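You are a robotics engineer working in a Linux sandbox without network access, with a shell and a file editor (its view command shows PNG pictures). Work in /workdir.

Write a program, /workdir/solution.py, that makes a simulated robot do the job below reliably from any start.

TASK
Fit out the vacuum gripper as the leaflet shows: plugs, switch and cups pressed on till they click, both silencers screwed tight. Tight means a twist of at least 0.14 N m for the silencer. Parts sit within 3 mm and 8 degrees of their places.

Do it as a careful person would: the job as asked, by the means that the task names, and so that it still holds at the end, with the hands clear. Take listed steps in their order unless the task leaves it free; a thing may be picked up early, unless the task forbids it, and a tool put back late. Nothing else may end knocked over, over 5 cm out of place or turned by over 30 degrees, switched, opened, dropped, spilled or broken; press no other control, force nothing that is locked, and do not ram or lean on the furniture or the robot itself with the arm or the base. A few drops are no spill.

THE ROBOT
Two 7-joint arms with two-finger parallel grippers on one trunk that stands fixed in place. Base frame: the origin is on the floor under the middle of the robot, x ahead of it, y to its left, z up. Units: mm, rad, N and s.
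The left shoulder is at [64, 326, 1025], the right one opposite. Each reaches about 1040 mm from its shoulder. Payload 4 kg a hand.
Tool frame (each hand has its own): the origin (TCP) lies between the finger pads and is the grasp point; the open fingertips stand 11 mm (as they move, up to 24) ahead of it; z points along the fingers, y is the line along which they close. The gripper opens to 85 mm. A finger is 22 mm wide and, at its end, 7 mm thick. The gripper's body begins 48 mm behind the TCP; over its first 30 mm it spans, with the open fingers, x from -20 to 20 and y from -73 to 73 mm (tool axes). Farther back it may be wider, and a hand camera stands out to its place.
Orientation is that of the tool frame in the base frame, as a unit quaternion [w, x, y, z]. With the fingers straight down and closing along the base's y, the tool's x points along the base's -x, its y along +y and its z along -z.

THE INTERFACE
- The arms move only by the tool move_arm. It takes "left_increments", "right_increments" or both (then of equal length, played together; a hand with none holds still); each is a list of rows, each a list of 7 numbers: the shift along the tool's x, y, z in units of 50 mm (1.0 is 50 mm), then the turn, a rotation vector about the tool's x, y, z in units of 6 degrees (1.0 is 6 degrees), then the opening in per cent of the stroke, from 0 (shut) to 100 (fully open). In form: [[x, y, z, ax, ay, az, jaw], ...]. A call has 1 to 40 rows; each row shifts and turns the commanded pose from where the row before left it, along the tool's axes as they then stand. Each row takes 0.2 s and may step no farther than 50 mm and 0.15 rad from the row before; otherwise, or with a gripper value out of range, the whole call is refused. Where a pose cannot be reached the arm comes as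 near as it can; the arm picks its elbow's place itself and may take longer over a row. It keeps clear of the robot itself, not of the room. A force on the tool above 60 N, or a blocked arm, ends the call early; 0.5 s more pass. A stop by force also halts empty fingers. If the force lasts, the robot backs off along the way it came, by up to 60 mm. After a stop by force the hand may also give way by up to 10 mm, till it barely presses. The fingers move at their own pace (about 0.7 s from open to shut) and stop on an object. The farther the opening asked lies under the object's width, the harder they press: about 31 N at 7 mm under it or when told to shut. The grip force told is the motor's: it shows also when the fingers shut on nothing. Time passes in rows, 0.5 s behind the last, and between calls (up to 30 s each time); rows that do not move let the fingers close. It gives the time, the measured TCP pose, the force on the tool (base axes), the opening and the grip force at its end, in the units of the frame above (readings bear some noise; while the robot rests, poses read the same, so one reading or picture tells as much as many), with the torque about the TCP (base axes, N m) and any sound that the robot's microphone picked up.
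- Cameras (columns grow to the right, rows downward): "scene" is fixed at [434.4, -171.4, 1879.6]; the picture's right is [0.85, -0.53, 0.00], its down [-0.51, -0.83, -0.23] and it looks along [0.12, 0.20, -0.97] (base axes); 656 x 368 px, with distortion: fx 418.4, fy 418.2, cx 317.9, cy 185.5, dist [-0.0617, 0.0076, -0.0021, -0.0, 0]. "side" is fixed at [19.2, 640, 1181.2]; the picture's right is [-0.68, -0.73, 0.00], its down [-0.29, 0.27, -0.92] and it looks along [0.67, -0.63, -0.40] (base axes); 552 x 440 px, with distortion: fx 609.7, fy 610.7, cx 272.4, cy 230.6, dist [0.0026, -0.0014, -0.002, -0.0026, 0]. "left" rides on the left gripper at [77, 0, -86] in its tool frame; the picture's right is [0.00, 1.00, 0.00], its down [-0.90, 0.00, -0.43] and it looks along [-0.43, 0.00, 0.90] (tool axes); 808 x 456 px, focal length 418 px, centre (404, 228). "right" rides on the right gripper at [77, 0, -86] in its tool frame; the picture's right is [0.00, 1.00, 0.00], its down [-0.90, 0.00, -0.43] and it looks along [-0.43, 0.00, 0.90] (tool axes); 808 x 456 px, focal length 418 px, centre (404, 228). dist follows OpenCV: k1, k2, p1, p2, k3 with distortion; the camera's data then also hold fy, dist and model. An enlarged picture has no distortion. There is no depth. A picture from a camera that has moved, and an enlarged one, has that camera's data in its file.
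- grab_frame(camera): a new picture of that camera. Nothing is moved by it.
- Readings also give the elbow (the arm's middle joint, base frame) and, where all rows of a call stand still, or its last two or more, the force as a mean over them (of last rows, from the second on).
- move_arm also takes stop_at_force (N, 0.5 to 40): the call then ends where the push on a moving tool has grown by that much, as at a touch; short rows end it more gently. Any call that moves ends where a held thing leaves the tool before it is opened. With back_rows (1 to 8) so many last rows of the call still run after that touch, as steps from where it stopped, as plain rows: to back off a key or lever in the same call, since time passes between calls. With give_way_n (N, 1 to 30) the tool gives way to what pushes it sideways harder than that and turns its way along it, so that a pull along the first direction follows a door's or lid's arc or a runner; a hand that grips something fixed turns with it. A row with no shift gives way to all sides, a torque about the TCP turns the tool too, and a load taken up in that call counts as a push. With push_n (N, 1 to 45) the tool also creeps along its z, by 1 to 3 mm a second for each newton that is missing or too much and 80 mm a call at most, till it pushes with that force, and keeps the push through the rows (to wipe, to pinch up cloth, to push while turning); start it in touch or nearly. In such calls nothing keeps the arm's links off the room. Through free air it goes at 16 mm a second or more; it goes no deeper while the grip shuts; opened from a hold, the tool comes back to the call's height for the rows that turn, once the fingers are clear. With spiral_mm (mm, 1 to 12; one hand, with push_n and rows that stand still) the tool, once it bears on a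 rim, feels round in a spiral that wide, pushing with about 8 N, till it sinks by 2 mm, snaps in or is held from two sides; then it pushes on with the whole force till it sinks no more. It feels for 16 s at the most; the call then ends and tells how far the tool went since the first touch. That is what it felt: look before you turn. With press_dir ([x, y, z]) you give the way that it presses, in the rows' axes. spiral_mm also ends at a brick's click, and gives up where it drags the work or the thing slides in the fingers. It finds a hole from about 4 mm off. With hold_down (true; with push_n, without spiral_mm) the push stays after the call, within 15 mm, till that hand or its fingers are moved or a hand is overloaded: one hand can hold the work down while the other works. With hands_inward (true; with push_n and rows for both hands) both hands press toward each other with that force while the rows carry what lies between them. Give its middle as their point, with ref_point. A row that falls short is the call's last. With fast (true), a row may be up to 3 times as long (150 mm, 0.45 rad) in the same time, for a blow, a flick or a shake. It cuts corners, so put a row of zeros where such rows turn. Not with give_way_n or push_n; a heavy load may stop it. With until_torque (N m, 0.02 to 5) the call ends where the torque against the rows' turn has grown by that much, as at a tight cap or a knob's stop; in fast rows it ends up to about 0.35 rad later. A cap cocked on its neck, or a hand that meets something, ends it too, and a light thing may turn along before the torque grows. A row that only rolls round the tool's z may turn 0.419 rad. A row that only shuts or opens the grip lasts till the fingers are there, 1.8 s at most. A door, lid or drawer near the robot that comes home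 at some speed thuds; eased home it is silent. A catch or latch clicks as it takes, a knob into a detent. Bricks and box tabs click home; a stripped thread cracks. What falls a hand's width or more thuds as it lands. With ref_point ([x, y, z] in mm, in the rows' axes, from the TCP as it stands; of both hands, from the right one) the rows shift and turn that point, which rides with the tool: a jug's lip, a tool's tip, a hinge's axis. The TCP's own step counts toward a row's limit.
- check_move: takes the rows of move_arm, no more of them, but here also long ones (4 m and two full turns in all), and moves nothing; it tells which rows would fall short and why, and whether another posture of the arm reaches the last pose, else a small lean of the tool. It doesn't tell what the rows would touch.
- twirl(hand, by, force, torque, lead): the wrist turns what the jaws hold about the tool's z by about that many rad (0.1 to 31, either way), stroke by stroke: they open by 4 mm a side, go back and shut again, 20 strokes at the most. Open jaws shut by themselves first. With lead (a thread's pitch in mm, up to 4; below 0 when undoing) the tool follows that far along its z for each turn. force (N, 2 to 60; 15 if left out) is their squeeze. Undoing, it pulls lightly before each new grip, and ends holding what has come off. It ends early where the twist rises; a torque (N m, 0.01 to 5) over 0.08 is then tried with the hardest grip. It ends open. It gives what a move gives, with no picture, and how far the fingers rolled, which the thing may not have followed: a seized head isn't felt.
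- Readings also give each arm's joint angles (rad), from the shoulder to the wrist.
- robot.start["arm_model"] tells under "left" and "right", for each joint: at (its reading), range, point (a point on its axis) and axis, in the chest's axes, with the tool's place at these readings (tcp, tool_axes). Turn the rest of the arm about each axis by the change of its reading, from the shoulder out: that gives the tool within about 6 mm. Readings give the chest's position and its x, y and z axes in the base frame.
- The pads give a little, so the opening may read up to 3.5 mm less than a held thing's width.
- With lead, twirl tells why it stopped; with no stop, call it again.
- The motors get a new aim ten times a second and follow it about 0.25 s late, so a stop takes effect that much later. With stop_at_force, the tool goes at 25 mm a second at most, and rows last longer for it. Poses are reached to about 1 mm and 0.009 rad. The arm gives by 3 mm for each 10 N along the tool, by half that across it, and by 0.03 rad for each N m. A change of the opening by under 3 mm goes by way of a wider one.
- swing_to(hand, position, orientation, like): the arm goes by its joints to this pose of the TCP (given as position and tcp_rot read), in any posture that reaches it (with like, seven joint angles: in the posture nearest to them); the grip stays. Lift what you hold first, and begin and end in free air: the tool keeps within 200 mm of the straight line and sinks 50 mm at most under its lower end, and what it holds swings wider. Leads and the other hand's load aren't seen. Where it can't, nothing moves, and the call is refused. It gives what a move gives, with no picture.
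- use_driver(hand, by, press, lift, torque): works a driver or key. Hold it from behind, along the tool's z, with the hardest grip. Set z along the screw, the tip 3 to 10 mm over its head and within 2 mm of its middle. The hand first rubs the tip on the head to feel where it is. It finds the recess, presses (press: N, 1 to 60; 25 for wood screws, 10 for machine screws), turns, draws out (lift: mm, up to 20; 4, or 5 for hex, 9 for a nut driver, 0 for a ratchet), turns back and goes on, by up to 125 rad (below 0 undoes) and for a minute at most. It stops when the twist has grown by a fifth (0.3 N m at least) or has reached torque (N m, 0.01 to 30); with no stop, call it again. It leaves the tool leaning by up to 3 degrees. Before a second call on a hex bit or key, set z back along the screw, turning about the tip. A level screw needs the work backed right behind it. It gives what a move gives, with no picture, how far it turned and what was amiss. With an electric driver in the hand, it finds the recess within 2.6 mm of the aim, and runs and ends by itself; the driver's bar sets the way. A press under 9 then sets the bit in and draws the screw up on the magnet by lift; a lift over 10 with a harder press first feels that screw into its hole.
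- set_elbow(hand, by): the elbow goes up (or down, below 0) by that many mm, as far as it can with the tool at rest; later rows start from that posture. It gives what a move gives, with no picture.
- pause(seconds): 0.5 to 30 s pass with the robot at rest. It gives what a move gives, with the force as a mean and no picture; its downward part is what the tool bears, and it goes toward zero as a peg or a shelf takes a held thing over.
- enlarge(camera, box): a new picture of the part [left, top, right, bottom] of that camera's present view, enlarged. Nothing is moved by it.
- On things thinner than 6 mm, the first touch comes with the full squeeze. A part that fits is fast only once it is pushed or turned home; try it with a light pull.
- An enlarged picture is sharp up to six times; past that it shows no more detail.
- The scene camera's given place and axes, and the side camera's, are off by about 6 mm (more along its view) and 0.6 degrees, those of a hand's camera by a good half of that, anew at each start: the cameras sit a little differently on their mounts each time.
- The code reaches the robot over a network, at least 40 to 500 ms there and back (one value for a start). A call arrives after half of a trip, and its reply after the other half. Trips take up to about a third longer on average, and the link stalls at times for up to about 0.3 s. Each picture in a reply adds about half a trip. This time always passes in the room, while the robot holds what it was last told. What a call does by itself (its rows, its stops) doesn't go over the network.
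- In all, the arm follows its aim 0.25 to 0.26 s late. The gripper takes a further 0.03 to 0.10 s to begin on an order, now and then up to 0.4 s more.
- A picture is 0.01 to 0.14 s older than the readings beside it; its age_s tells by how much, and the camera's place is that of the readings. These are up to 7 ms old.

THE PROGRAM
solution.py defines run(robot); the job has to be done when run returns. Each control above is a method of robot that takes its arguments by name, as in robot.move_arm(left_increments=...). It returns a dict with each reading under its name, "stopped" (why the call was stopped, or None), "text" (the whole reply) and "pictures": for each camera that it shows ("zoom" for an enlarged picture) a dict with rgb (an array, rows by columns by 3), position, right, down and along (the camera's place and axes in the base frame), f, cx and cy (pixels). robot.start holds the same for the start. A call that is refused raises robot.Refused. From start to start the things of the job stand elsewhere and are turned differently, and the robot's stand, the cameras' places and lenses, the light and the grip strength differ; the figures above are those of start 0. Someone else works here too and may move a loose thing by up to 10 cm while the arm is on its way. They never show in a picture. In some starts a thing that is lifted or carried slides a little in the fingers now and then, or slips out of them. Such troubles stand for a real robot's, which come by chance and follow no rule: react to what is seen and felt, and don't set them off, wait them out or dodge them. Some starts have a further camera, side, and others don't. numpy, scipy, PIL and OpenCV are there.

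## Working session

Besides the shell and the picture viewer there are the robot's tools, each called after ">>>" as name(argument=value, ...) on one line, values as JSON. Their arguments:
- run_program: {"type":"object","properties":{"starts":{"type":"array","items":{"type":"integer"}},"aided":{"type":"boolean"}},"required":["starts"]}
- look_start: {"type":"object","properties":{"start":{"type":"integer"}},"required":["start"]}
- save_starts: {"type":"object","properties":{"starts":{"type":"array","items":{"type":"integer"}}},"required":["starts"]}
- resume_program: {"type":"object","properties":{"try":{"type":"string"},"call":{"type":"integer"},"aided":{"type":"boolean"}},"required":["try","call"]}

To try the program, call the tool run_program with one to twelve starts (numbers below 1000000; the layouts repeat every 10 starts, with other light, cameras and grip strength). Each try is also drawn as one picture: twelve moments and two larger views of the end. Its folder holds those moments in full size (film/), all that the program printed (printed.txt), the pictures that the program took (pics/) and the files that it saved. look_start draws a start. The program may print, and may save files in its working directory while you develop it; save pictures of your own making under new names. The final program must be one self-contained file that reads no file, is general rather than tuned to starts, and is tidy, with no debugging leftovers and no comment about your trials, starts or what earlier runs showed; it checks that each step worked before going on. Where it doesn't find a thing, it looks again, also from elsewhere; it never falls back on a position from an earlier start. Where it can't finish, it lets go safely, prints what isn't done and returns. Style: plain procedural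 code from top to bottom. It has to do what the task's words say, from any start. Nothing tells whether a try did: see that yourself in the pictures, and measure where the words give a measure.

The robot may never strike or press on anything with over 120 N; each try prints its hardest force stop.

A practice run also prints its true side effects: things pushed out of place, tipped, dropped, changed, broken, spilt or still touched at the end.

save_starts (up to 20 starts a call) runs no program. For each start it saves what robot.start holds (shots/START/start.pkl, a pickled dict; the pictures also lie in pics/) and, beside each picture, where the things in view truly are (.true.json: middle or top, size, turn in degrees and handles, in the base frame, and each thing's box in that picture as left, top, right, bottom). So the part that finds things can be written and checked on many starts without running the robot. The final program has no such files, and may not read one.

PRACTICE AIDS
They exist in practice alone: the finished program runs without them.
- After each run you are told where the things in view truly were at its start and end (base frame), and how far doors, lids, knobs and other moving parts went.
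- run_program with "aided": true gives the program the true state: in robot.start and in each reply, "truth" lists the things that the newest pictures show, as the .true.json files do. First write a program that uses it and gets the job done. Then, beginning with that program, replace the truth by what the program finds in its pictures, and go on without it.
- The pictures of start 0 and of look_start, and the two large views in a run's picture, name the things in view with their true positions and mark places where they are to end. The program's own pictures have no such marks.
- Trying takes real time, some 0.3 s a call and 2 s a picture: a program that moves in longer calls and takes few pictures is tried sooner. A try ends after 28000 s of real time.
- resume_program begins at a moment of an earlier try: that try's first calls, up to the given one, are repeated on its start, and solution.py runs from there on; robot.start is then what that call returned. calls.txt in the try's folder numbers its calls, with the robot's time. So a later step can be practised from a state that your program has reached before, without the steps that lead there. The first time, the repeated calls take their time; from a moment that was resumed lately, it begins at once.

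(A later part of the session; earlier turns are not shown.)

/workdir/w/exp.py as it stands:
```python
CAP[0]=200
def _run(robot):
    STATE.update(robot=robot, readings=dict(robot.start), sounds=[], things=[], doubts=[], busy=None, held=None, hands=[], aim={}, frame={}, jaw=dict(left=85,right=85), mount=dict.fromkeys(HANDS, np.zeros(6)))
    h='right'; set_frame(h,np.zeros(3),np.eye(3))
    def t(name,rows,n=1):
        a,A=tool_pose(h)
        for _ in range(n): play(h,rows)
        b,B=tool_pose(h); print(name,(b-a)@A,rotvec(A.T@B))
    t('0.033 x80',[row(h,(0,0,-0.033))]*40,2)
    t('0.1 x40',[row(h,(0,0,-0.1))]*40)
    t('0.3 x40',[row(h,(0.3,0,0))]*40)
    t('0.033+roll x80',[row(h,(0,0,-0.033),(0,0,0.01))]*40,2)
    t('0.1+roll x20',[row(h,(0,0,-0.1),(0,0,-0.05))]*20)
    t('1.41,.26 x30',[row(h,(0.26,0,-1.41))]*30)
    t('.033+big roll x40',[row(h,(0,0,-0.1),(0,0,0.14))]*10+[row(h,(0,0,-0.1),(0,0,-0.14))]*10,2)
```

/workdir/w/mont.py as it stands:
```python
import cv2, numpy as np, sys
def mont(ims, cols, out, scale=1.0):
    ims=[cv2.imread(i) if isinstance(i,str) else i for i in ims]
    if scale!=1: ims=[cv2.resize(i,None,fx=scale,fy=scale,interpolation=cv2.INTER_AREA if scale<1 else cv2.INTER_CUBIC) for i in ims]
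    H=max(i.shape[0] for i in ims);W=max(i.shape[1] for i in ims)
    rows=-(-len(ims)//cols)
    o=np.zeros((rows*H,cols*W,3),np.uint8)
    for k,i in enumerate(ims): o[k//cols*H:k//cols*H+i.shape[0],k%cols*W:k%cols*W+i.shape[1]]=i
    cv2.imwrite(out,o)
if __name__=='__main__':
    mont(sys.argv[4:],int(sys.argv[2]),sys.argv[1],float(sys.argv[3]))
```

```bash
cd /workdir && cat src/h_work.py
```

```text
# ---------------------------------------------------------------- taking a part

def forget(thing):
    """A part isn't where it was thought to be: the table has to be looked over anew."""
    STATE["things"] = [other for other in STATE["things"] if other is not thing]
    STATE["stale"] = True
    if STATE["held"] is thing:
        STATE["held"] = None


def among_others(view, thing):
    """The view, knowing what else may hide this thing."""
    others = [other for other in STATE["things"] if other is not thing and other is not STATE["held"]]
    furniture = [block(*limits) for limits in FURNITURE if TABLE < limits[5] < 300]
    near = [other for other in others if other["kind"] in PARTS and np.linalg.norm(other["p"] - thing["p"]) < 120]
    return behind(view, furniture + MODELS["body"]["solids"] + solids_of(near + [other for other in others if other["kind"] in NESTS]))


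def neighbours_stay(view, thing):
    """Whether the other loose things round this one still stand where they were."""
    return all(stays(other, [among_others(view, other)]) for other in STATE["things"] if other is not thing and not other["mounted"]
               and np.linalg.norm(other["p"] - thing["p"]) < (180 if other["kind"] in PARTS else 400))


def turned_round(view, kind, p, R):
    """Whether this is a switch whose lettering shows at the other end of its display."""
    ends = np.array([(square_grid(3, 0.5) + [x, 0, 36]) @ R.T + p for x in (8, -8)])
    if kind != "switch" or R[:, 2] @ unit(view["c"] - ends.mean((0, 1))) < 0.25 or in_sight(view, ends).mean() < 0.9:
        return False
    lettered, blank = look_up(view["soft"], project(view, ends)).mean((1, 2))
    return blank > lettered + 1200


def found_again(view, thing, must_show):
    """Correct a loose part's pose from a view. False if it isn't there."""
    view, kind = among_others(view, thing), thing["kind"]
    if scores(kind, [view], thing["p"], thing["R"])[1][0] < 0.3 and not must_show:
        return True
    rough, shifts = shrunk(view, max(1, view["f"] / np.linalg.norm(view["c"] - thing["p"]) / 1.5)), square_grid(8, 1)
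    trials = []
    for R in [thing["R"]] if len(headings(kind, thing["R"])) == 1 else [rot_z(a) @ thing["R"] for a in (0, 0.12, -0.12, 0.24, -0.24)]:
        p = middle_of(thing) - R @ MODELS[kind]["middle"]
        score = scores(kind, [rough], p, R, shifts)[0] - 0.005 * np.linalg.norm(shifts, axis=1)
        trials.append(dict(thing, p=p + shifts[score.argmax()], R=R, score=score.max()))
    seen = refined(max(trials, key=lambda trial: trial["score"]), [view], (6, 4, 3, 2))
    if seen["score"] < 0.25 or seen["sight"] < 0.2:
        STATE["missed"].append(thing)
        return False
    thing.update(p=seen["p"], R=seen["R"] @ rot_z(np.pi * turned_round(view, kind, seen["p"], seen["R"])))
    return True


def leave(hand, way):
    """Take the hand out along the part of this way that lies above it."""
    STATE["aim"][hand] = (tool_pose(hand)[0], STATE["aim"][hand][1])
    return follow(hand, [pose for pose in way if pose[0][2] > tool_pose(hand)[0][2]], step=15)


def reach_for(plan):
    """Bring the open fingers round a part, looking at it twice on the way. True if they are there."""
    hand, thing, grip, access = plan["hand"], plan["thing"], plan["grip"], plan["pick"]
    way, spin, balls = access["way"], thing["R"].T @ access["part_axes"], hand_balls(access["opening"])
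    outward = unit(way[0][0] - access["p"])
    height = (MODELS[thing["kind"]]["points"] @ thing["R"][2]).max() + thing["p"][2]
    lowest = moved_balls(balls, access["p"], access["R"])[:, 2].min()
    above = outward * min((height + 6 - lowest) / outward[2], np.linalg.norm(way[0][0] - access["p"]))
    for close in (False, True):
        view = take_view(hand, middle_of(thing), 110) if close else take_view(hand)
        if not (found_again(view, thing, close) and (close or STATE["fresh"] or neighbours_stay(view, thing))):
            STATE["doubts"].append(view)
            STATE["stale"] = True
            return False
        p, R = tool_for(thing["p"], thing["R"] @ spin, grip["hold"])
        if np.linalg.norm(rotvec(R @ access["R"].T)) > 0.6:
            return False
        if np.linalg.norm(p - access["p"]) > 2.5 and clearance(hand, p, R, balls, obstacles(thing)) < LEAST_ROOM / 2:
            return False
        if not close and not follow(hand, way[-2::-1] + [(p + above, R)], stop_at_force=8):
            STATE["stale"] = True
            return False
    settle(hand, p + above, R, 1.2)
    if move(hand, p, R, step=4, stop_at_force=8):
        settle(hand, p, R, 1.5)
    STATE["stale"] = np.linalg.norm(tool_pose(hand)[0] - p) > 3
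    return not STATE["stale"]


def pick(plan):
    """Take a part as planned, and lift it. True if the hand holds it."""
    hand, thing, grip, access = plan["hand"], plan["thing"], plan["grip"], plan["pick"]
    spin = thing["R"].T @ access["part_axes"]
    set_jaw(hand, access["opening"])
    if not travel(hand, *access["way"][-1]):
        STATE["stale"] = True
        return False
    if not reach_for(plan):
        leave(hand, access["way"])
        return False
    STATE.update(fresh=False, doubts=[])
    if abs(set_jaw(hand, 0) - grip["width"]) < 3.5:
        p, R = tool_pose(hand)
        pivot = rotvec(R.T @ thing["R"] @ spin @ grip["hold"][1].T)[1]
        thing.update(hold=((thing["p"] - p) @ R * [1, 0, 1], rot_y(pivot) @ grip["hold"][1]), width=grip["width"])
        STATE["held"] = thing
        note_edges(hand, look_at_held(hand))
        lifted = leave(hand, [(at + p - access["p"], axes) for at, axes in access["way"]])
        if lifted or not holding(hand):
            return still_held(hand)
    set_jaw(hand, access["opening"])
    leave(hand, access["way"])
    STATE["missed"].append(thing)
    forget(thing)
    return False


def still_held(hand):
    """Whether the part is still in the fingers; if not, the hand opens and rises."""
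    if holding(hand):
        return True
    if STATE["held"]:
        forget(STATE["held"])
        p, R = tool_pose(hand)
        if p[0] < 280:
            leave(hand, [(np.r_[p[:2], CRUISE + 30], R)])
        set_jaw(hand, 40)
    return False


def held_pose(hand, hold):
    p, R = tool_pose(hand)
    return p + R @ hold[0], R @ hold[1]


def look_at_held(hand):
    return take_view(hand, held_pose(hand, STATE["held"]["hold"])[0] + 5 * UP, 100)


def note_edges(hand, view):
    """Remember the held part's edges as this view shows them: their points in the tool frame, and their normals in the picture."""
    held, (at, axes) = STATE["held"], tool_pose(hand)
    if turned_round(view, held["kind"], *held_pose(hand, held["hold"])):
        held["hold"] = (held["hold"][0], held["hold"][1] @ rot_z(np.pi))
    p, R = held_pose(hand, held["hold"])
    points, normals = outline(view, MODELS[held["kind"]]["shape"], p, R)
    points = points @ R.T + p
    offset, strength = nearest_edges(view, project(view, points), normals, 4)
    offset *= (points - view["c"]) @ view["C"][:, 2] / view["f"]
    points += (normals * offset[:, None]) @ view["C"][:, :2].T
    held["edges"] = ((points - at) @ axes)[strength > 0.2], normals[strength > 0.2]


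def check_hold(hand, view):
    """See whether the held part has slid or pivoted in the fingers since its edges were noted, and correct its hold."""
    held, (at, axes), rough = STATE["held"], tool_pose(hand), shrunk(view, 2)
    (points, normals), pad = held["edges"], np.array([0, 0, fingertip(held["width"]) - 8])
    if len(points) < 20:
        return
    slides = np.array(list(itertools.product(np.arange(-6, 6.1, 0.3), np.arange(-15, 24, 0.5))))
    shifts = slides @ [unit(np.cross(axes[2], [0, 1, 0])), -axes[2]]
    best = (edges_along(rough, points @ axes.T + at, normals, np.zeros((1, 3)))[0][0] + 0.04, None, None)
    for pivot in np.radians(np.arange(-30, 31, 1.5)):
        score, seen = edges_along(rough, (pad + (points - pad) @ rot_y(pivot).T) @ axes.T + at, normals, shifts @ axes.T)
        score = score * np.sqrt(seen) - np.sqrt(np.abs(slides)) @ [0.05, 0.01] - 0.25 * np.sqrt(abs(pivot))
        if score.max() > best[0]:
            best = (score.max(), shifts[score.argmax()], rot_y(pivot))
    _, shift, turn = best
    if shift is not None:
        held["hold"] = pad + turn @ (held["hold"][0] - pad) + shift, turn @ held["hold"][1]
        held["edges"] = pad + (points - pad) @ turn.T + shift, normals


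def body_shift(view, in_front):
    """How far the body seems to lie from its place in this view."""
    view = behind(view, solids_of(in_front + [thing for thing in STATE["things"] if thing["mounted"]]))
    x, _ = fit_edges(MODELS["body"]["shape"], [view], lambda x: (np.r_[x, 0], np.eye(3)), [1.5, 1.5], (9, 6, 4, 3, 2))
    return np.r_[x, 0]


def bring(hand, goal, hover):
    """Carry the held part to that height over a pose, and see there how it sits. Gives the way of access and the view."""
    held = STATE["held"]
    for _ in range(3):
        turns = easiest_turns(hand, held["kind"], *goal, held["hold"])
        access = best_access(hand, held["kind"], goal[0], turns, held, obstacles())
        if not access or not travel(hand, *access["way"][-1]) or not still_held(hand):
            break
        outward = unit(access["way"][0][0] - access["p"])
        follow(hand, access["way"][-2::-1] + [(access["p"] + outward * hover / outward[2], access["R"])], stop_at_force=5)
        if not still_held(hand):
            break
        view = look_at_held(hand)
        check_hold(hand, view)
        p, R = tool_for(goal[0], access["part_axes"], held["hold"])
        lower = np.r_[(p - access["p"])[:2], min(0, p[2] - access["p"][2])]
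        if np.linalg.norm(lower) < 2 and np.linalg.norm(rotvec(R @ access["R"].T)) < 0.06:
            return dict(access, p=p, R=R), view
        leave(hand, access["way"])
    still_held(hand)
    return None, None


# ---------------------------------------------------------------- putting a part down or in

def ease_off(hand):
    """Give way till the tool bears next to nothing."""
    for _ in range(4):
        push = force(hand)
        if np.linalg.norm(push) < 2.5:
            break
        nudge(hand, push / [8, 8, 3.5])


def let_go(hand, opening):
    ease_off(hand)
    set_jaw(hand, opening)
    STATE["held"] = None


def set_down(hand, goals):
    """Set the held part down on the table, in the first of these poses that the hand can reach."""
    thing = STATE["held"]
    for goal in goals:
        access, _ = bring(hand, goal, 20)
        if not STATE["held"]:
            return
        if access:
            if move(hand, access["p"] + 4 * UP, access["R"], step=4, stop_at_force=4):
                move(hand, access["p"] - 8 * UP, step=0.8, stop_at_force=2.5)
            if still_held(hand):
                p, R = held_pose(hand, thing["hold"])
                let_go(hand, access["opening"])
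                thing.update(p=np.r_[p[:2], goal[0][2]], R=access["part_axes"])
                leave(hand, access["way"])
            return
    for spot, bearing in free_spots(thing, 560, 12):
        if np.isfinite(strain(hand, spot, tool_axes(bearing, 0))) and travel(hand, spot + 170 * UP, tool_axes(bearing, 0)):
            move(hand, spot, step=4, stop_at_force=4)
            break
    let_go(hand, thing["width"] + 14)
    nudge(hand, UP * max(0, CRUISE + 30 - tool_pose(hand)[0][2]))
    forget(thing)


def clicked():
    """Whether the last click heard was that of a part going home."""
    clicks = [sound for sound in STATE["sounds"] if "snap" in sound or "click" in sound or "pop" in sound]
    return bool(clicks) and "pop" not in clicks[-1]


def entered(height, depth):
    return height < depth - min(5, depth / 2)


def press_down(hand, p, depth):
    """Press the held part down its seat in small steps, giving way sideways. Gives the tool's height over p."""
    part, free = PARTS[STATE["held"]["kind"]], 0
    for _ in range(40):
        push, height = force(hand), tool_pose(hand)[0][2] - p[2]
        most = 3 if not part["clicks"] and abs(height) < 1.5 else part["press"] if entered(height, depth) else min(part["press"], 9)
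        if clicked() or not holding(hand) or height < -8 or push[2] > most:
            break
        free = free + 1 if np.linalg.norm(push) < 2.5 else 0
        if free > 2 and height > 4:
            nudge(hand, -height * UP, step=1.5, stop_at_force=4)
            free = 0
        else:
            nudge(hand, np.r_[push[:2] / 10 * (np.linalg.norm(push[:2]) > 2), -2.2 if 4 < push[2] < most - 8 else -1.2])
    return tool_pose(hand)[0][2] - p[2]


def caught(hand):
    """Whether a seat holds the held part from both sides."""
    side, pushes = STATE["aim"][hand][1][:, 1], []
    for shift in (2, -4, 2):
        nudge(hand, shift * side)
        pushes.append(force(hand) @ side)
    return pushes[1] - pushes[0] > 7


def press_home(hand, p, R, depth):
    """Lower the held part into its seat, which is that deep, till the tool is at p. Gives "home", "part way" or None.

    A part that should click, but wasn't heard to, is tried with a light pull.
    """
    clicks = PARTS[STATE["held"]["kind"]]["clicks"]
    STATE["sounds"] = []
    if move(hand, p + (depth + 3) * UP, R, step=3, stop_at_force=5):
        settle(hand, p + (depth + 3) * UP, R, 0.6)
        move(hand, p, step=1.5, stop_at_force=4)
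    for feel_round in (True, False):
        height = press_down(hand, p, depth)
        if not holding(hand):
            break
        if clicked() if clicks else abs(height) < 1.5:
            return "home"
        ease_off(hand)
        if entered(height, depth) and caught(hand):
            return "home" if clicks and abs(height) < 1.5 and not nudge(hand, 4 * UP, step=0.5, stop_at_force=6) else "part way"
        if feel_round:
            play(hand, [row(hand)] * 2, push_n=8, spiral_mm=4, press_dir=(-R[2]).tolist())
            STATE["aim"][hand] = (tool_pose(hand)[0], R)
    return None


def seat_held(hand, seat, depth):
    """Get the held part into its seat. Gives the way of access, and how far the part went."""
    thing = STATE["held"]
    for _ in range(2):
        access, view = bring(hand, (seat, np.eye(3)), depth + PARTS[thing["kind"]].get("hover", 12))
        if not access:
            break
        p, R = held_pose(hand, thing["hold"])
        p, R = tool_for(seat + body_shift(view, [dict(thing, p=p, R=R)]), access["part_axes"], thing["hold"])
        reached = press_home(hand, p, R, depth)
        if reached:
            return access, reached
        ease_off(hand)
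        leave(hand, access["way"])
        if not still_held(hand):
            break
    return None, None


def height_in_seat(hand, kind, seat, depth):
    """How high over its seat a part of this kind is seen to sit there; None if there is none."""
    thing = new_thing(kind, seat, np.eye(3))
    view = take_view(hand, seat + 20 * UP, 120)
    rises = np.arange(-2.5, depth + 1, 0.5)
    shift = body_shift(view, [thing])
    beside = [other for other in STATE["things"] if other["mounted"] and np.linalg.norm((other["p"] - seat)[:2]) > 1]
    view = behind(view, MODELS["body"]["solids"] + solids_of(beside))
    score, _ = scores(kind, [view], seat + shift, np.eye(3), np.outer(rises, UP))
    return rises[score.argmax()] if score.max() > 0.3 else None


def mount(hand, seat, depth):
    """Put the held part in its seat, let go, and look at it. True if it is home; else it may be left loose in the seat."""
    thing = STATE["held"]
    access, reached = seat_held(hand, seat, depth)
    if reached:
        let_go(hand, access["opening"])
        forget(thing)
        nudge(hand, 30 * UP, step=8)
    elif STATE["held"] or np.linalg.norm((tool_pose(hand)[0] - seat)[:2]) > 40:
        return False
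    rise = height_in_seat(hand, thing["kind"], seat, depth)
    if reached:
        leave(hand, access["way"])
    if rise is not None:
        slid_home = reached and not PARTS[thing["kind"]]["clicks"] and rise < 2.6
        thing["mounted"] = bool(reached == "home" and rise < 5 or slid_home)
        thing.update(p=seat + (0 if thing["mounted"] else max(rise, 0)) * UP, R=np.eye(3))
        STATE["things"].append(thing)
        STATE["stale"] = False
    return thing["mounted"]


def fit_part(kind, seat, depth):
    """Get a part of this kind into its seat. Gives it, or None."""
    for _ in range(12):
        if STATE["stale"]:
            survey(STATE["doubts"])
            STATE.update(stale=False, fresh=True)
        plan = plan_step(kind, seat)
        if not plan:
            if STATE["fresh"]:
                return None
            STATE["stale"] = True
        elif pick(plan):
            thing, hand = plan["thing"], plan["hand"]
            if plan["to_seat"] and mount(hand, seat, depth):
                return thing
            if STATE["held"]:
                set_down(hand, itertools.chain([] if plan["to_seat"] else [plan["goal"]], upright_goals(thing)))
    return None


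# ---------------------------------------------------------------- screwing

def twist(hand, centre):
    """The torque against a clockwise turn about the upright through centre."""
    torque = STATE["frame"][hand][1].T @ reading(hand, "wrist_torque")
    return (torque + np.cross(tool_pose(hand)[0] - centre, force(hand)) / 1000)[2]


def turn_about(hand, centre, angle, lead=0.0, **options):
    """Turn the hand about the upright through centre, rising by lead for each full turn. True if nothing stopped it."""
    p, R = STATE["aim"][hand]
    rows = []
    for a in np.linspace(0, angle, 1 + int(np.ceil(abs(angle) / 0.135)))[1:]:
        rows += rows_to(hand, centre + rot_z(a) @ (p - centre) + UP * lead * a / (2 * np.pi), rot_z(a) @ R)
    return play(hand, rows + [row(hand)], **options)


def turn_till_tight(plan, centre):
    """Turn the silencer at centre stroke by stroke, and in small steps once the twist rises. True if it got tight."""
    hand, grip = plan["hand"], plan["grip"]
    turned, small_steps, firm_steps = 0.0, 0, 0
    for _ in range(30):
        p, R = tool_for(centre - UP * min(THREAD, PITCH * turned / (2 * np.pi)), rot_z(plan["first"]), grip["hold"])
        if turned > 45 or not move(hand, p, R, step=4, stop_at_force=10):
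            return False
        settle(hand, p, R, 1.0)
        if abs(set_jaw(hand, 0) - grip["width"]) > 3.5:
            return False
        angle = 0.0
        for _ in range(60):
            if small_steps:
                small_steps -= 1
                turn_about(hand, centre, -0.035)
            elif not turn_about(hand, centre, angle - plan["sweep"], PITCH, until_torque=0.11):
                small_steps = 24
            load = twist(hand, centre)
            firm_steps += load > FIRM
            if load > TIGHT or firm_steps > 8:
                return True
            small_steps = max(small_steps, 8 * (load > 0.1))
            angle = (0.5 - rotvec(STATE["aim"][hand][1] @ R.T)[2]) % (2 * np.pi) - 0.5
            if angle > plan["sweep"] - 0.05:
                break
        turned += angle
        set_jaw(hand, grip["width"] + 10)
        turn_about(hand, centre, angle)
    return False


def screw_tight(thing):
    """Screw a silencer down. True if it is tight, and is seen to have sunk by its thread."""
    plan = plan_strokes(thing)
    if not plan:
        return False
    hand, seat = plan["hand"], thing["p"]
    set_jaw(hand, plan["grip"]["width"] + 10)
    if not travel(hand, *plan["way"][-1]):
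        return False
    p, R = tool_for(seat, rot_z(plan["first"]), plan["grip"]["hold"])
    move(hand, p + 25 * UP, R, stop_at_force=8)
    tight = turn_till_tight(plan, seat + body_shift(take_view(hand, seat + 20 * UP, 120), []))
    set_jaw(hand, plan["grip"]["width"] + 10)
    p, R = tool_pose(hand)
    leave(hand, [(p + 30 * UP, R)])
    thing["p"] = seat - THREAD * UP
    rise = height_in_seat(hand, "silencer", thing["p"], THREAD + 3)
    leave(hand, [(np.r_[p[:2], plan["way"][-1][0][2]], R)])
    return tight and (rise is None or rise < THREAD - 1.2)
```

```bash
cd /workdir && ls; ls runs 2>/dev/null | tail -30; cat w/key.sh; cat w/data.py; cat w/mkresume.py
```

```text
build.sh
dev.py
dev2.py
ex.py
pics
runs
shots
solution.py
src
start0
w
010_start7
011_start0
011_start1
011_start2
011_start3
011_start4
011_start5
011_start6
011_start7
011_start8
011_start9
012_start2
012_start7
013_start2
015_start2
016_start7
017_start7
018_start7
019_start100
019_start101
019_start102
019_start103
019_start104
019_start105
019_start106
019_start107
019_start108
019_start109
019_start110
019_start115
#!/bin/bash
# key events of a run, compact
grep -n '>>\|Error\|refused' /workdir/runs/$1/trace.txt | grep -v 'found True\|>> shift' | sed 's/array//g; s/TRUE-EST/T/g; s/  */ /g; s/\[ /[/g; s/hold score/hold/; s/>> //' | cut -c1-${2:-170}
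import sys; sys.path.insert(0,'/workdir/w')
import sol
from sol import *
import pickle,time,os
from mont import mont
np.set_printoptions(precision=2, suppress=True, linewidth=200)
def load(run, frame=None, mount=None, which=None):
    d=pickle.load(open(f'/workdir/runs/{run}/log.pkl','rb'))
    STATE.update(frame=frame or d['frame'], mount=mount or d['mount'], things=[], missed=[], held=None, busy=None, jaw=dict.fromkeys(HANDS,85.))
    views=[]
    for k,e in enumerate(d['log']):
        if which is not None and k not in which: views.append(None); continue
        STATE['readings']=e['readings']
        v=make_view({**e['picture'],'rgb':cv2.imdecode(e['picture']['rgb'],1)},e['hand']); v['entry']=e; v['id']=k; v['rgb']=cv2.imdecode(e['picture']['rgb'],1)
        if not e['hand']: place_camera(v,STATE['frame']['right'],np.zeros(6))
        views.append(v)
    return d,views
def bgr(v): return np.ascontiguousarray(v['rgb'][...,::-1])
def overlay(v,items,scale=1,im=None):
    im=cv2.resize(bgr(v),None,fx=scale,fy=scale,interpolation=cv2.INTER_CUBIC) if im is None else im
    for shape,p,R,*c in items:
        pts,_=whole_outline(v,shape,p,R)
        for q in (project(v,pts@R.T+p)+.5)*scale-.5:
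            if abs(q).max()<1e4: cv2.circle(im,tuple(int(round(a)) for a in q),0 if scale<2 else 1,c[0] if c else (0,255,255),-1)
    return im
def rectify(v,x0,x1,y0,y1,z,s):
    X,Y=np.meshgrid(np.arange(x0,x1,1/s),np.arange(y1,y0,-1/s))
    return cv2.remap(bgr(v),project(v,np.dstack([X,Y,np.full_like(X,z)])).astype(np.float32),None,cv2.INTER_CUBIC)
def load11(i):
    fr,mo=pickle.load(open('/workdir/w/cal011.pkl','rb'))[i]
    if i not in (0,2,3): fr['left']=fr['right']
    return load(f'011_start{i}',fr,mo)
def grid(im,x0,x1,y0,y1,s,step):
    for x in range(int(np.ceil(x0/step))*step,int(x1),step):
        cv2.line(im,(int((x-x0)*s),0),(int((x-x0)*s),8),(0,0,255),1); cv2.putText(im,str(x),(int((x-x0)*s)+2,18),0,.35,(0,0,255))
    for y in range(int(np.ceil(y0/step))*step,int(y1),step):
        cv2.line(im,(0,int((y1-y)*s)),(8,int((y1-y)*s)),(0,0,255),1); cv2.putText(im,str(y),(10,int((y1-y)*s)+4),0,.35,(0,0,255))
    return im
def ray(v,px): return unit(v['C']@np.r_[(np.array(px)-v['centre'])/v['f'],1])
def tri(lines):
    A=sum(np.eye(3)-np.outer(d,d) for c,d in lines); b=sum((np.eye(3)-np.outer(d,d))@c for c,d in lines)
    P=np.linalg.solve(A,b); return P,max(np.linalg.norm(np.cross(P-c,d)) for c,d in lines)
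NAMES={'plug':'plug','switch':'switch','pin':'pin','cartridge':'cartridge','silencer':'silencer','sleeve':'sleeve','cup':'cup'}
def truth(d,which=None):
    o,A=STATE['frame']['right']; out=[]
    for e in (d['log'] if which is None else [d['log'][k] for k in which]):
        for t in e['readings'].get('truth',[]):
            k=[n for n in NAMES if n in t['name']]
            if not k or 'centre' not in t: continue
            c=A.T@(np.array(t['centre'])-o)
            if not any(u['kind']==k[0] and np.linalg.norm(u['c']-c)<5 for u in out): out.append(dict(kind=k[0],c=c,tilt=t.get('tilt'),foot=t['foot_top_z'][0]-790,yaw=t['yaw']))
    return out
def LOG(run): return pickle.load(open(f'/workdir/runs/{run}/log.pkl','rb'))
def at_view(d,k):
    e=d['log'][k]
    STATE.update(frame=e['frame'],mount=e['mount'],readings=e['readings'],things=[dict(t) for t in e['things']],held=None,missed=[],busy=e['busy'],hands=e['hands'],jaw=dict.fromkeys(HANDS,85.),fresh=False)
    if e['held']:
        STATE['held']=[t for t in STATE['things'] if t['kind']==e['held']['kind'] and np.allclose(t['p'],e['held']['p'])][0]
    v=make_view({**e['picture'],'rgb':cv2.imdecode(e['picture']['rgb'],1)},e['hand']); v['entry']=e; v['id']=k; v['rgb']=cv2.imdecode(e['picture']['rgb'],1)
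    return v
def crop(im,v,P,half,scale=1):
    c=((project(v,P[None])[0]+.5)*scale).astype(int); h=int(half*scale)
    im=cv2.copyMakeBorder(im,h,h,h,h,cv2.BORDER_CONSTANT); c=np.clip(c,0,[im.shape[1]-2*h,im.shape[0]-2*h])
    return im[c[1]:c[1]+2*h,c[0]:c[0]+2*h]
def first_holds(d):
    return [k for k,e in enumerate(d['log']) if e['held'] and not d['log'][k-1]['held']]
# usage: mkresume.py run n [body.py]  -> w/exp.py
import sys,pickle,base64,zlib
run,n=sys.argv[1],int(sys.argv[2])
d=pickle.load(open(f'/workdir/runs/{run}/log.pkl','rb'))
s=[b for k,b in d['snaps'] if k==n][-1]
body=open(sys.argv[3]).read() if len(sys.argv)>3 else '''
def _run(robot):
    restore(robot)
    work(list(STEPS[sum(t['mounted'] for t in STATE['things']):]))
'''
open('/workdir/w/exp.py','w').write('''
def restore(robot):
    import base64, zlib
    STATE.update(missed=[], doubts=[])
    STATE.update(pickle.loads(zlib.decompress(base64.b64decode(%r))))
    STATE.update(robot=robot, readings=dict(robot.start))
'''%base64.b64encode(zlib.compress(s))+body)
```

```bash
cd /workdir && for r in 100 101 103 108 109 110; do echo == $r; grep '>> rise' runs/019_start$r/trace.txt | sed 's/TRUE-EST.*//' | awk '{printf "%s/%s ", $3,$5}'; echo; tail -3 runs/019_start$r/printed.txt | cut -c1-250; done; ls -la runs/019_start108 | head -20; du -sh runs; df -h /workdir | tail -1
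```

```text
== 100
0.0/0.83 0.5/0.81 2.0/0.68 -1.5/0.52 0.5/0.62 -2.0/0.76 -1.0/0.67 0.0/0.83 -2.5/0.80 0.5/0.80 -4.0/0.78 0.0/0.53 1.5/0.73 -1.0/0.72 
<run_path>.Capped: time cap

cpu 265 calls 932 views 111 t 2621 {'PLAN call': 22, 'STAGE': 4, 'FORGET': 1, 'FAILED': 2, '>> things': 3, 'home False': 1}
== 101
0.5/0.81 1.0/0.85 2.0/0.75 None/0.18 
Not done: pin, pin, cartridge, cartridge, silencer, silencer, sleeve, sleeve, sleeve, sleeve, cup, cup, cup, cup
cpu 532 calls 473 views 107 t 1645 {'PLAN call': 10, 'STAGE': 1, 'FORGET': 3, 'FAILED': 7, '>> things': 11, 'spiral_mm': 1, 'home False': 1}
== 103
0.5/0.80 0.0/0.92 2.0/0.63 0.0/0.54 -3.5/0.55 1.5/0.76 -2.0/0.73 3.5/0.66 0.0/0.83 -4.0/0.83 0.5/0.77 -3.5/0.80 1.0/0.75 1.0/0.77 0.0/0.83 
<run_path>.Capped: time cap

cpu 276 calls 954 views 98 t 2616 {'PLAN call': 15, '>> things': 2, 'spiral_mm': 1, 'home False': 8}
== 108
0.0/0.86 0.5/0.87 1.5/0.74 -0.5/0.57 -0.5/0.51 -1.0/0.74 0.0/0.75 0.5/0.77 -4.5/0.78 0.0/0.83 -4.5/0.80 -0.5/0.69 -1.5/0.72 0.0/0.80 0.0/0.75 -1.5/0.86 -2.0/0.67 0.0/0.88 0.5/0.86 
Done.
cpu 139 calls 937 views 103 t 2300 {'PLAN call': 19, 'STAGE': 1, 'FAILED': 1, '>> things': 2, 'spiral_mm': 2, 'home False': 3}
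== 109
0.5/0.88 0.5/0.86 1.5/0.72 0.0/0.60 -0.5/0.47 -0.5/0.80 -1.0/0.69 0.0/0.85 -4.5/0.80 0.0/0.85 -4.5/0.85 0.5/0.77 0.5/0.78 1.0/0.80 
<run_path>.Capped: time cap

cpu 232 calls 880 views 131 t 2639 {'PLAN call': 19, 'STAGE': 2, 'FORGET': 1, 'FAILED': 2, '>> things': 7, 'spiral_mm': 1, 'home False': 6}
== 110
0.5/0.86 1.0/0.91 
Not done: switch, pin, pin, cartridge, cartridge, silencer, silencer, sleeve, sleeve, sleeve, sleeve, cup, cup, cup, cup
cpu 256 calls 378 views 72 t 1129 {'PLAN call': 9, 'STAGE': 3, 'FORGET': 1, 'FAILED': 1, '>> things': 5, 'home False': 3}
total 15544
drwxr-xr-x  4 agent agent     4096 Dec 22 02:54 .
drwxr-xr-x 41 agent agent     4096 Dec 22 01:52 ..
-rw-r--r--  1 agent agent    19790 Jan  1  1970 calls.txt
drwxr-xr-x  2 agent agent     4096 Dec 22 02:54 film
-rw-r--r--  1 agent agent  1427676 Jan  1  1970 film.png
-rw-r--r--  1 agent agent 14238616 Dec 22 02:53 log.pkl
drwxr-xr-x  2 agent agent    12288 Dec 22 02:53 pics
-rw-r--r--  1 agent agent      133 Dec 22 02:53 printed.txt
-rw-r--r--  1 agent agent    94654 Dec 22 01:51 solution.py
-rw-r--r--  1 agent agent    97102 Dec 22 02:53 trace.txt
1004M	runs
/dev/vda        252G  2.7G   79G   4% /
```

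```bash
cd /workdir && cat w/t6.py; w/key.sh 019_start110 200 | head -70
```

```text
from data import *
def ang(R): return 'y%d l%d'%(np.degrees(np.arctan2(R[0,1],-R[1,1])),np.degrees(np.arcsin(R[2,0])))
for i in map(int,sys.argv[1:]):
    fr,mo=pickle.load(open('/workdir/w/cal011.pkl','rb'))[i]
    STATE.update(frame=fr,mount=mo,things=pickle.load(open(f'things{i}.pkl','rb')),held=None,busy='right',hands=['right','left'] if i in(0,2,3) else ['right'])
    out=[];t0=time.time()
    for kind,seat,mouth in STEPS:
        for _ in range(4):
            t=time.time(); pl=plan_step(kind,np.array(seat,float)); dt=time.time()-t
            if not pl: out.append(f'!!!{kind} NO PLAN {dt:.0f}s'); break
            th=pl['thing']
            if pl['cost']>5 or not pl['to_seat'] or dt>8: out.append('%s%s %s c%.1f %s at%s %s o%d %.0fs'%('' if pl['to_seat'] else 'STAGE ',th['kind'],pl['hand'][0],pl['cost'],pl['grip']['family'],th['p'][:2].round(),ang(pl['pick']['R']),pl['pick']['opening']-pl['grip']['width'],dt)+('' if pl['to_seat'] else ' ->%s z%s'%(pl['goal'][0].round(),pl['goal'][1][:,2].round(1))))
            th['p'],th['R']=pl['goal']; STATE['busy']=pl['hand']
            if pl['to_seat']:
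                th['mounted']=True
                if kind=='silencer':
                    t=time.time(); s=plan_strokes(th); out.append('screw '+(str((s['hand'],s['grip']['family'],round(s['sweep'],1),round(time.time()-t))) if s else 'NONE!!!'))
                break
    print(i,'%.0fs'%(time.time()-t0),'\n   '.join(out).replace('np.float64',''),flush=True)
50:things 14 views; missing {} lea[-79 212]:0.96 lef[-234 -39]:0.86 rig[243 -39]:0.71 cup[-343 -187]:0.86 cup[227 -166]:0.84 cup[-237 -140]:0.83 car[-109 -139]:0.81 cup[381 -23]:0.80 plu[206 207]:0.79
51:PLAN call 51 plug [50. -50. 2.] ('plug', ([206., 207., -50.]), 'right', (0, 30), ([-14.5, 0. , 40.6]), 'c4.6', 'seat')
58:found False plug [206.5 206.6 -50. ] score 0.00 sight 1.00 T [61.5 -101.4 -7.3] tilt 90
60:PICK FAILED
75:things 7 views; missing {'plug': 1} lea[-79 212]:0.96 lef[-234 -39]:0.86 rig[243 -39]:0.71 cup[-237 -140]:0.89 cup[381 -23]:0.84 car[-109 -139]:0.74 car[-303 -132]:0.70 cup[227 -165]:0.63 plu[262 1
92:things 14 views; missing {} lea[-79 212]:0.96 lef[-234 -39]:0.86 rig[243 -39]:0.71 cup[-237 -140]:0.90 cup[227 -166]:0.90 cup[381 -23]:0.88 plu[454 -152]:0.81 car[-303 -132]:0.75 car[-109 -139]:0.7
93:PLAN call 102 plug [50. -50. 2.] ('plug', ([454., -152., -50.]), 'right', (0, -38), ([8.9, 0. , 39. ]), 'c7.7', 'seat')
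110:hold 0.78 before T [-1.8 -0.8 -1.7] tilt 0 d [2. -0.6 1. ] turn [0. 2.2 0. ] T [-1.8 -0.1 0.3] tilt 0
127:home True depth 12 off [1.3 0.7 0.1] ['snap']
135:rise 0.5 score 0.86 T [-0.2 1.4 -0.3] tilt 0
137:PLAN call 142 plug [-45. -2. 2.] ('plug', ([262., 118., -42.]), 'right', (0, -70), ([15.7, 0. , 29.6]), 'c5.0', 'STAGE [13. -147. -42.]')
153:hold 0.86 before T [-0.6 1.3 -0.1] tilt 88 d [-0.9 -0.6 1.5] turn [0. -2.8 0. ] T [-0.1 1.8 0.9] tilt 88
158:PLAN call 162 plug [-45. -2. 2.] ('plug', ([13., -147., -42.]), 'left', (0, 38), ([-8.9, 0. , 39. ]), 'c8.9', 'seat')
175:hold 0.84 before T [0.6 -0.3 0.7] tilt 1 d [-4.5 0.6 5.8] turn [0. 0. 0.] T [0.3 0.3 8.1] tilt 1
180:hold 0.90 before T [-0. 0.9 8.1] tilt 1 d [-0.1 0.1 -0.1] turn [0. -0. 0.] T [0.1 1.1 8.1] tilt 1
185:PLAN call 188 plug [-45. -2. 2.] ('plug', ([-120., 140., -50.]), 'left', (0, 30), ([-14.5, 0. , 40.6]), 'c3.9', 'seat')
201:hold 0.74 before T [1.5 1.2 -0.6] tilt 1 d [-10. 0.2 4.8] turn [0. -12.5 0. ] T [2.9 3.9 8.9] tilt 1
206:hold 0.75 before T [-1.8 1.8 9.6] tilt 13 d [-0.3 -0.1 -0.3] turn [0. 0. 0.] T [-2. 2.1 9.6] tilt 13
220:home False depth 12 off [1. -0.5 -8.1] []
224:hold 0.86 {'height_known': True} before T [-1.3 1.6 9.8] tilt 7 d [0.2 -0.4 0.2] turn [0. -0. 0.] T [-0.8 1.8 9.8] tilt 7
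240:home False depth 12 off [0.9 -0.3 -8.2] []
244:hold 0.88 {'height_known': True} before T [-0.9 1. 9.9] tilt 6 d [0.3 -0.3 0.2] turn [0. 0. 0.] T [-0.4 0.9 9.9] tilt 6
260:home False depth 12 off [0.1 0.1 -9. ] []
263:hold 0.89 {'height_known': True} before T [-0.7 0.7 9.5] tilt 6 d [-0.4 -0.2 -0.3] turn [0. 0. 0.] T [-0.9 1.2 9.5] tilt 6
265: !! swing_to refused it found no way there; nothing moved
269:hold 0.52 before T [1.4 0.7 9.9] tilt 6 d [0.2 0.3 0.2] turn [0. -0. 0.] T [1. 0.7 9.9] tilt 6
274:PLAN call 269 plug [-45. -2. 2.] ('plug', ([21., -161., -50.]), 'left', (0, 10), ([-3.6, 0. , 43.1]), 'c2.1', 'seat')
288:hold 0.65 before T [0.3 1.3 -0.4] tilt 1 d [-0.1 0.5 -0. ] turn [0. -0. 0.] T [-0. 1.6 -0.4] tilt 1
293:home True depth 12 off [-0.5 0.1 -0.1] ['snap']
299:rise 1.0 score 0.91 T [-0.4 1.4 -0.3] tilt 0
301:PLAN call 292 switch [-12. -46. 0.] ('switch', ([308., 9., -36.]), 'right', (1, -90), ([23. , 0. , 13.4]), 'c1.9', 'STAGE [11. -144. -36.]')
317:hold 0.52 before d [-0.1 -0.3 -3.1] turn [0. 3.7 0. ] 
322:PLAN call 312 switch [-12. -46. 0.] ('switch', ([11., -143., -36.]), 'right', (1, -38), ([12.6, 0. , 34.6]), 'c4.9', 'STAGE [120. -160. -50.]')
339:hold 0.66 before d [5.7 -0.1 -0.1] turn [-0. 11.2 0. ] 
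341: !! swing_to refused it found no way there; nothing moved
346:FORGET switch
361:things 6 views; missing {} lea[-79 212]:0.96 lef[-234 -39]:0.86 rig[243 -39]:0.71 cup[227 -166]:0.91 cup[-237 -140]:0.90 cup[381 -23]:0.86 cup[-343 -187]:0.78 car[-303 -132]:0.73 car[-109 -139]:0.
378:things 13 views; missing {} lea[-79 212]:0.96 lef[-234 -39]:0.86 rig[243 -39]:0.71 cup[-237 -140]:0.92 cup[227 -166]:0.91 cup[381 -23]:0.90 cup[-343 -187]:0.85 car[-303 -131]:0.75 car[-109 -139]:0
379:PLAN call 377 switch [-12. -46. 0.] None
```

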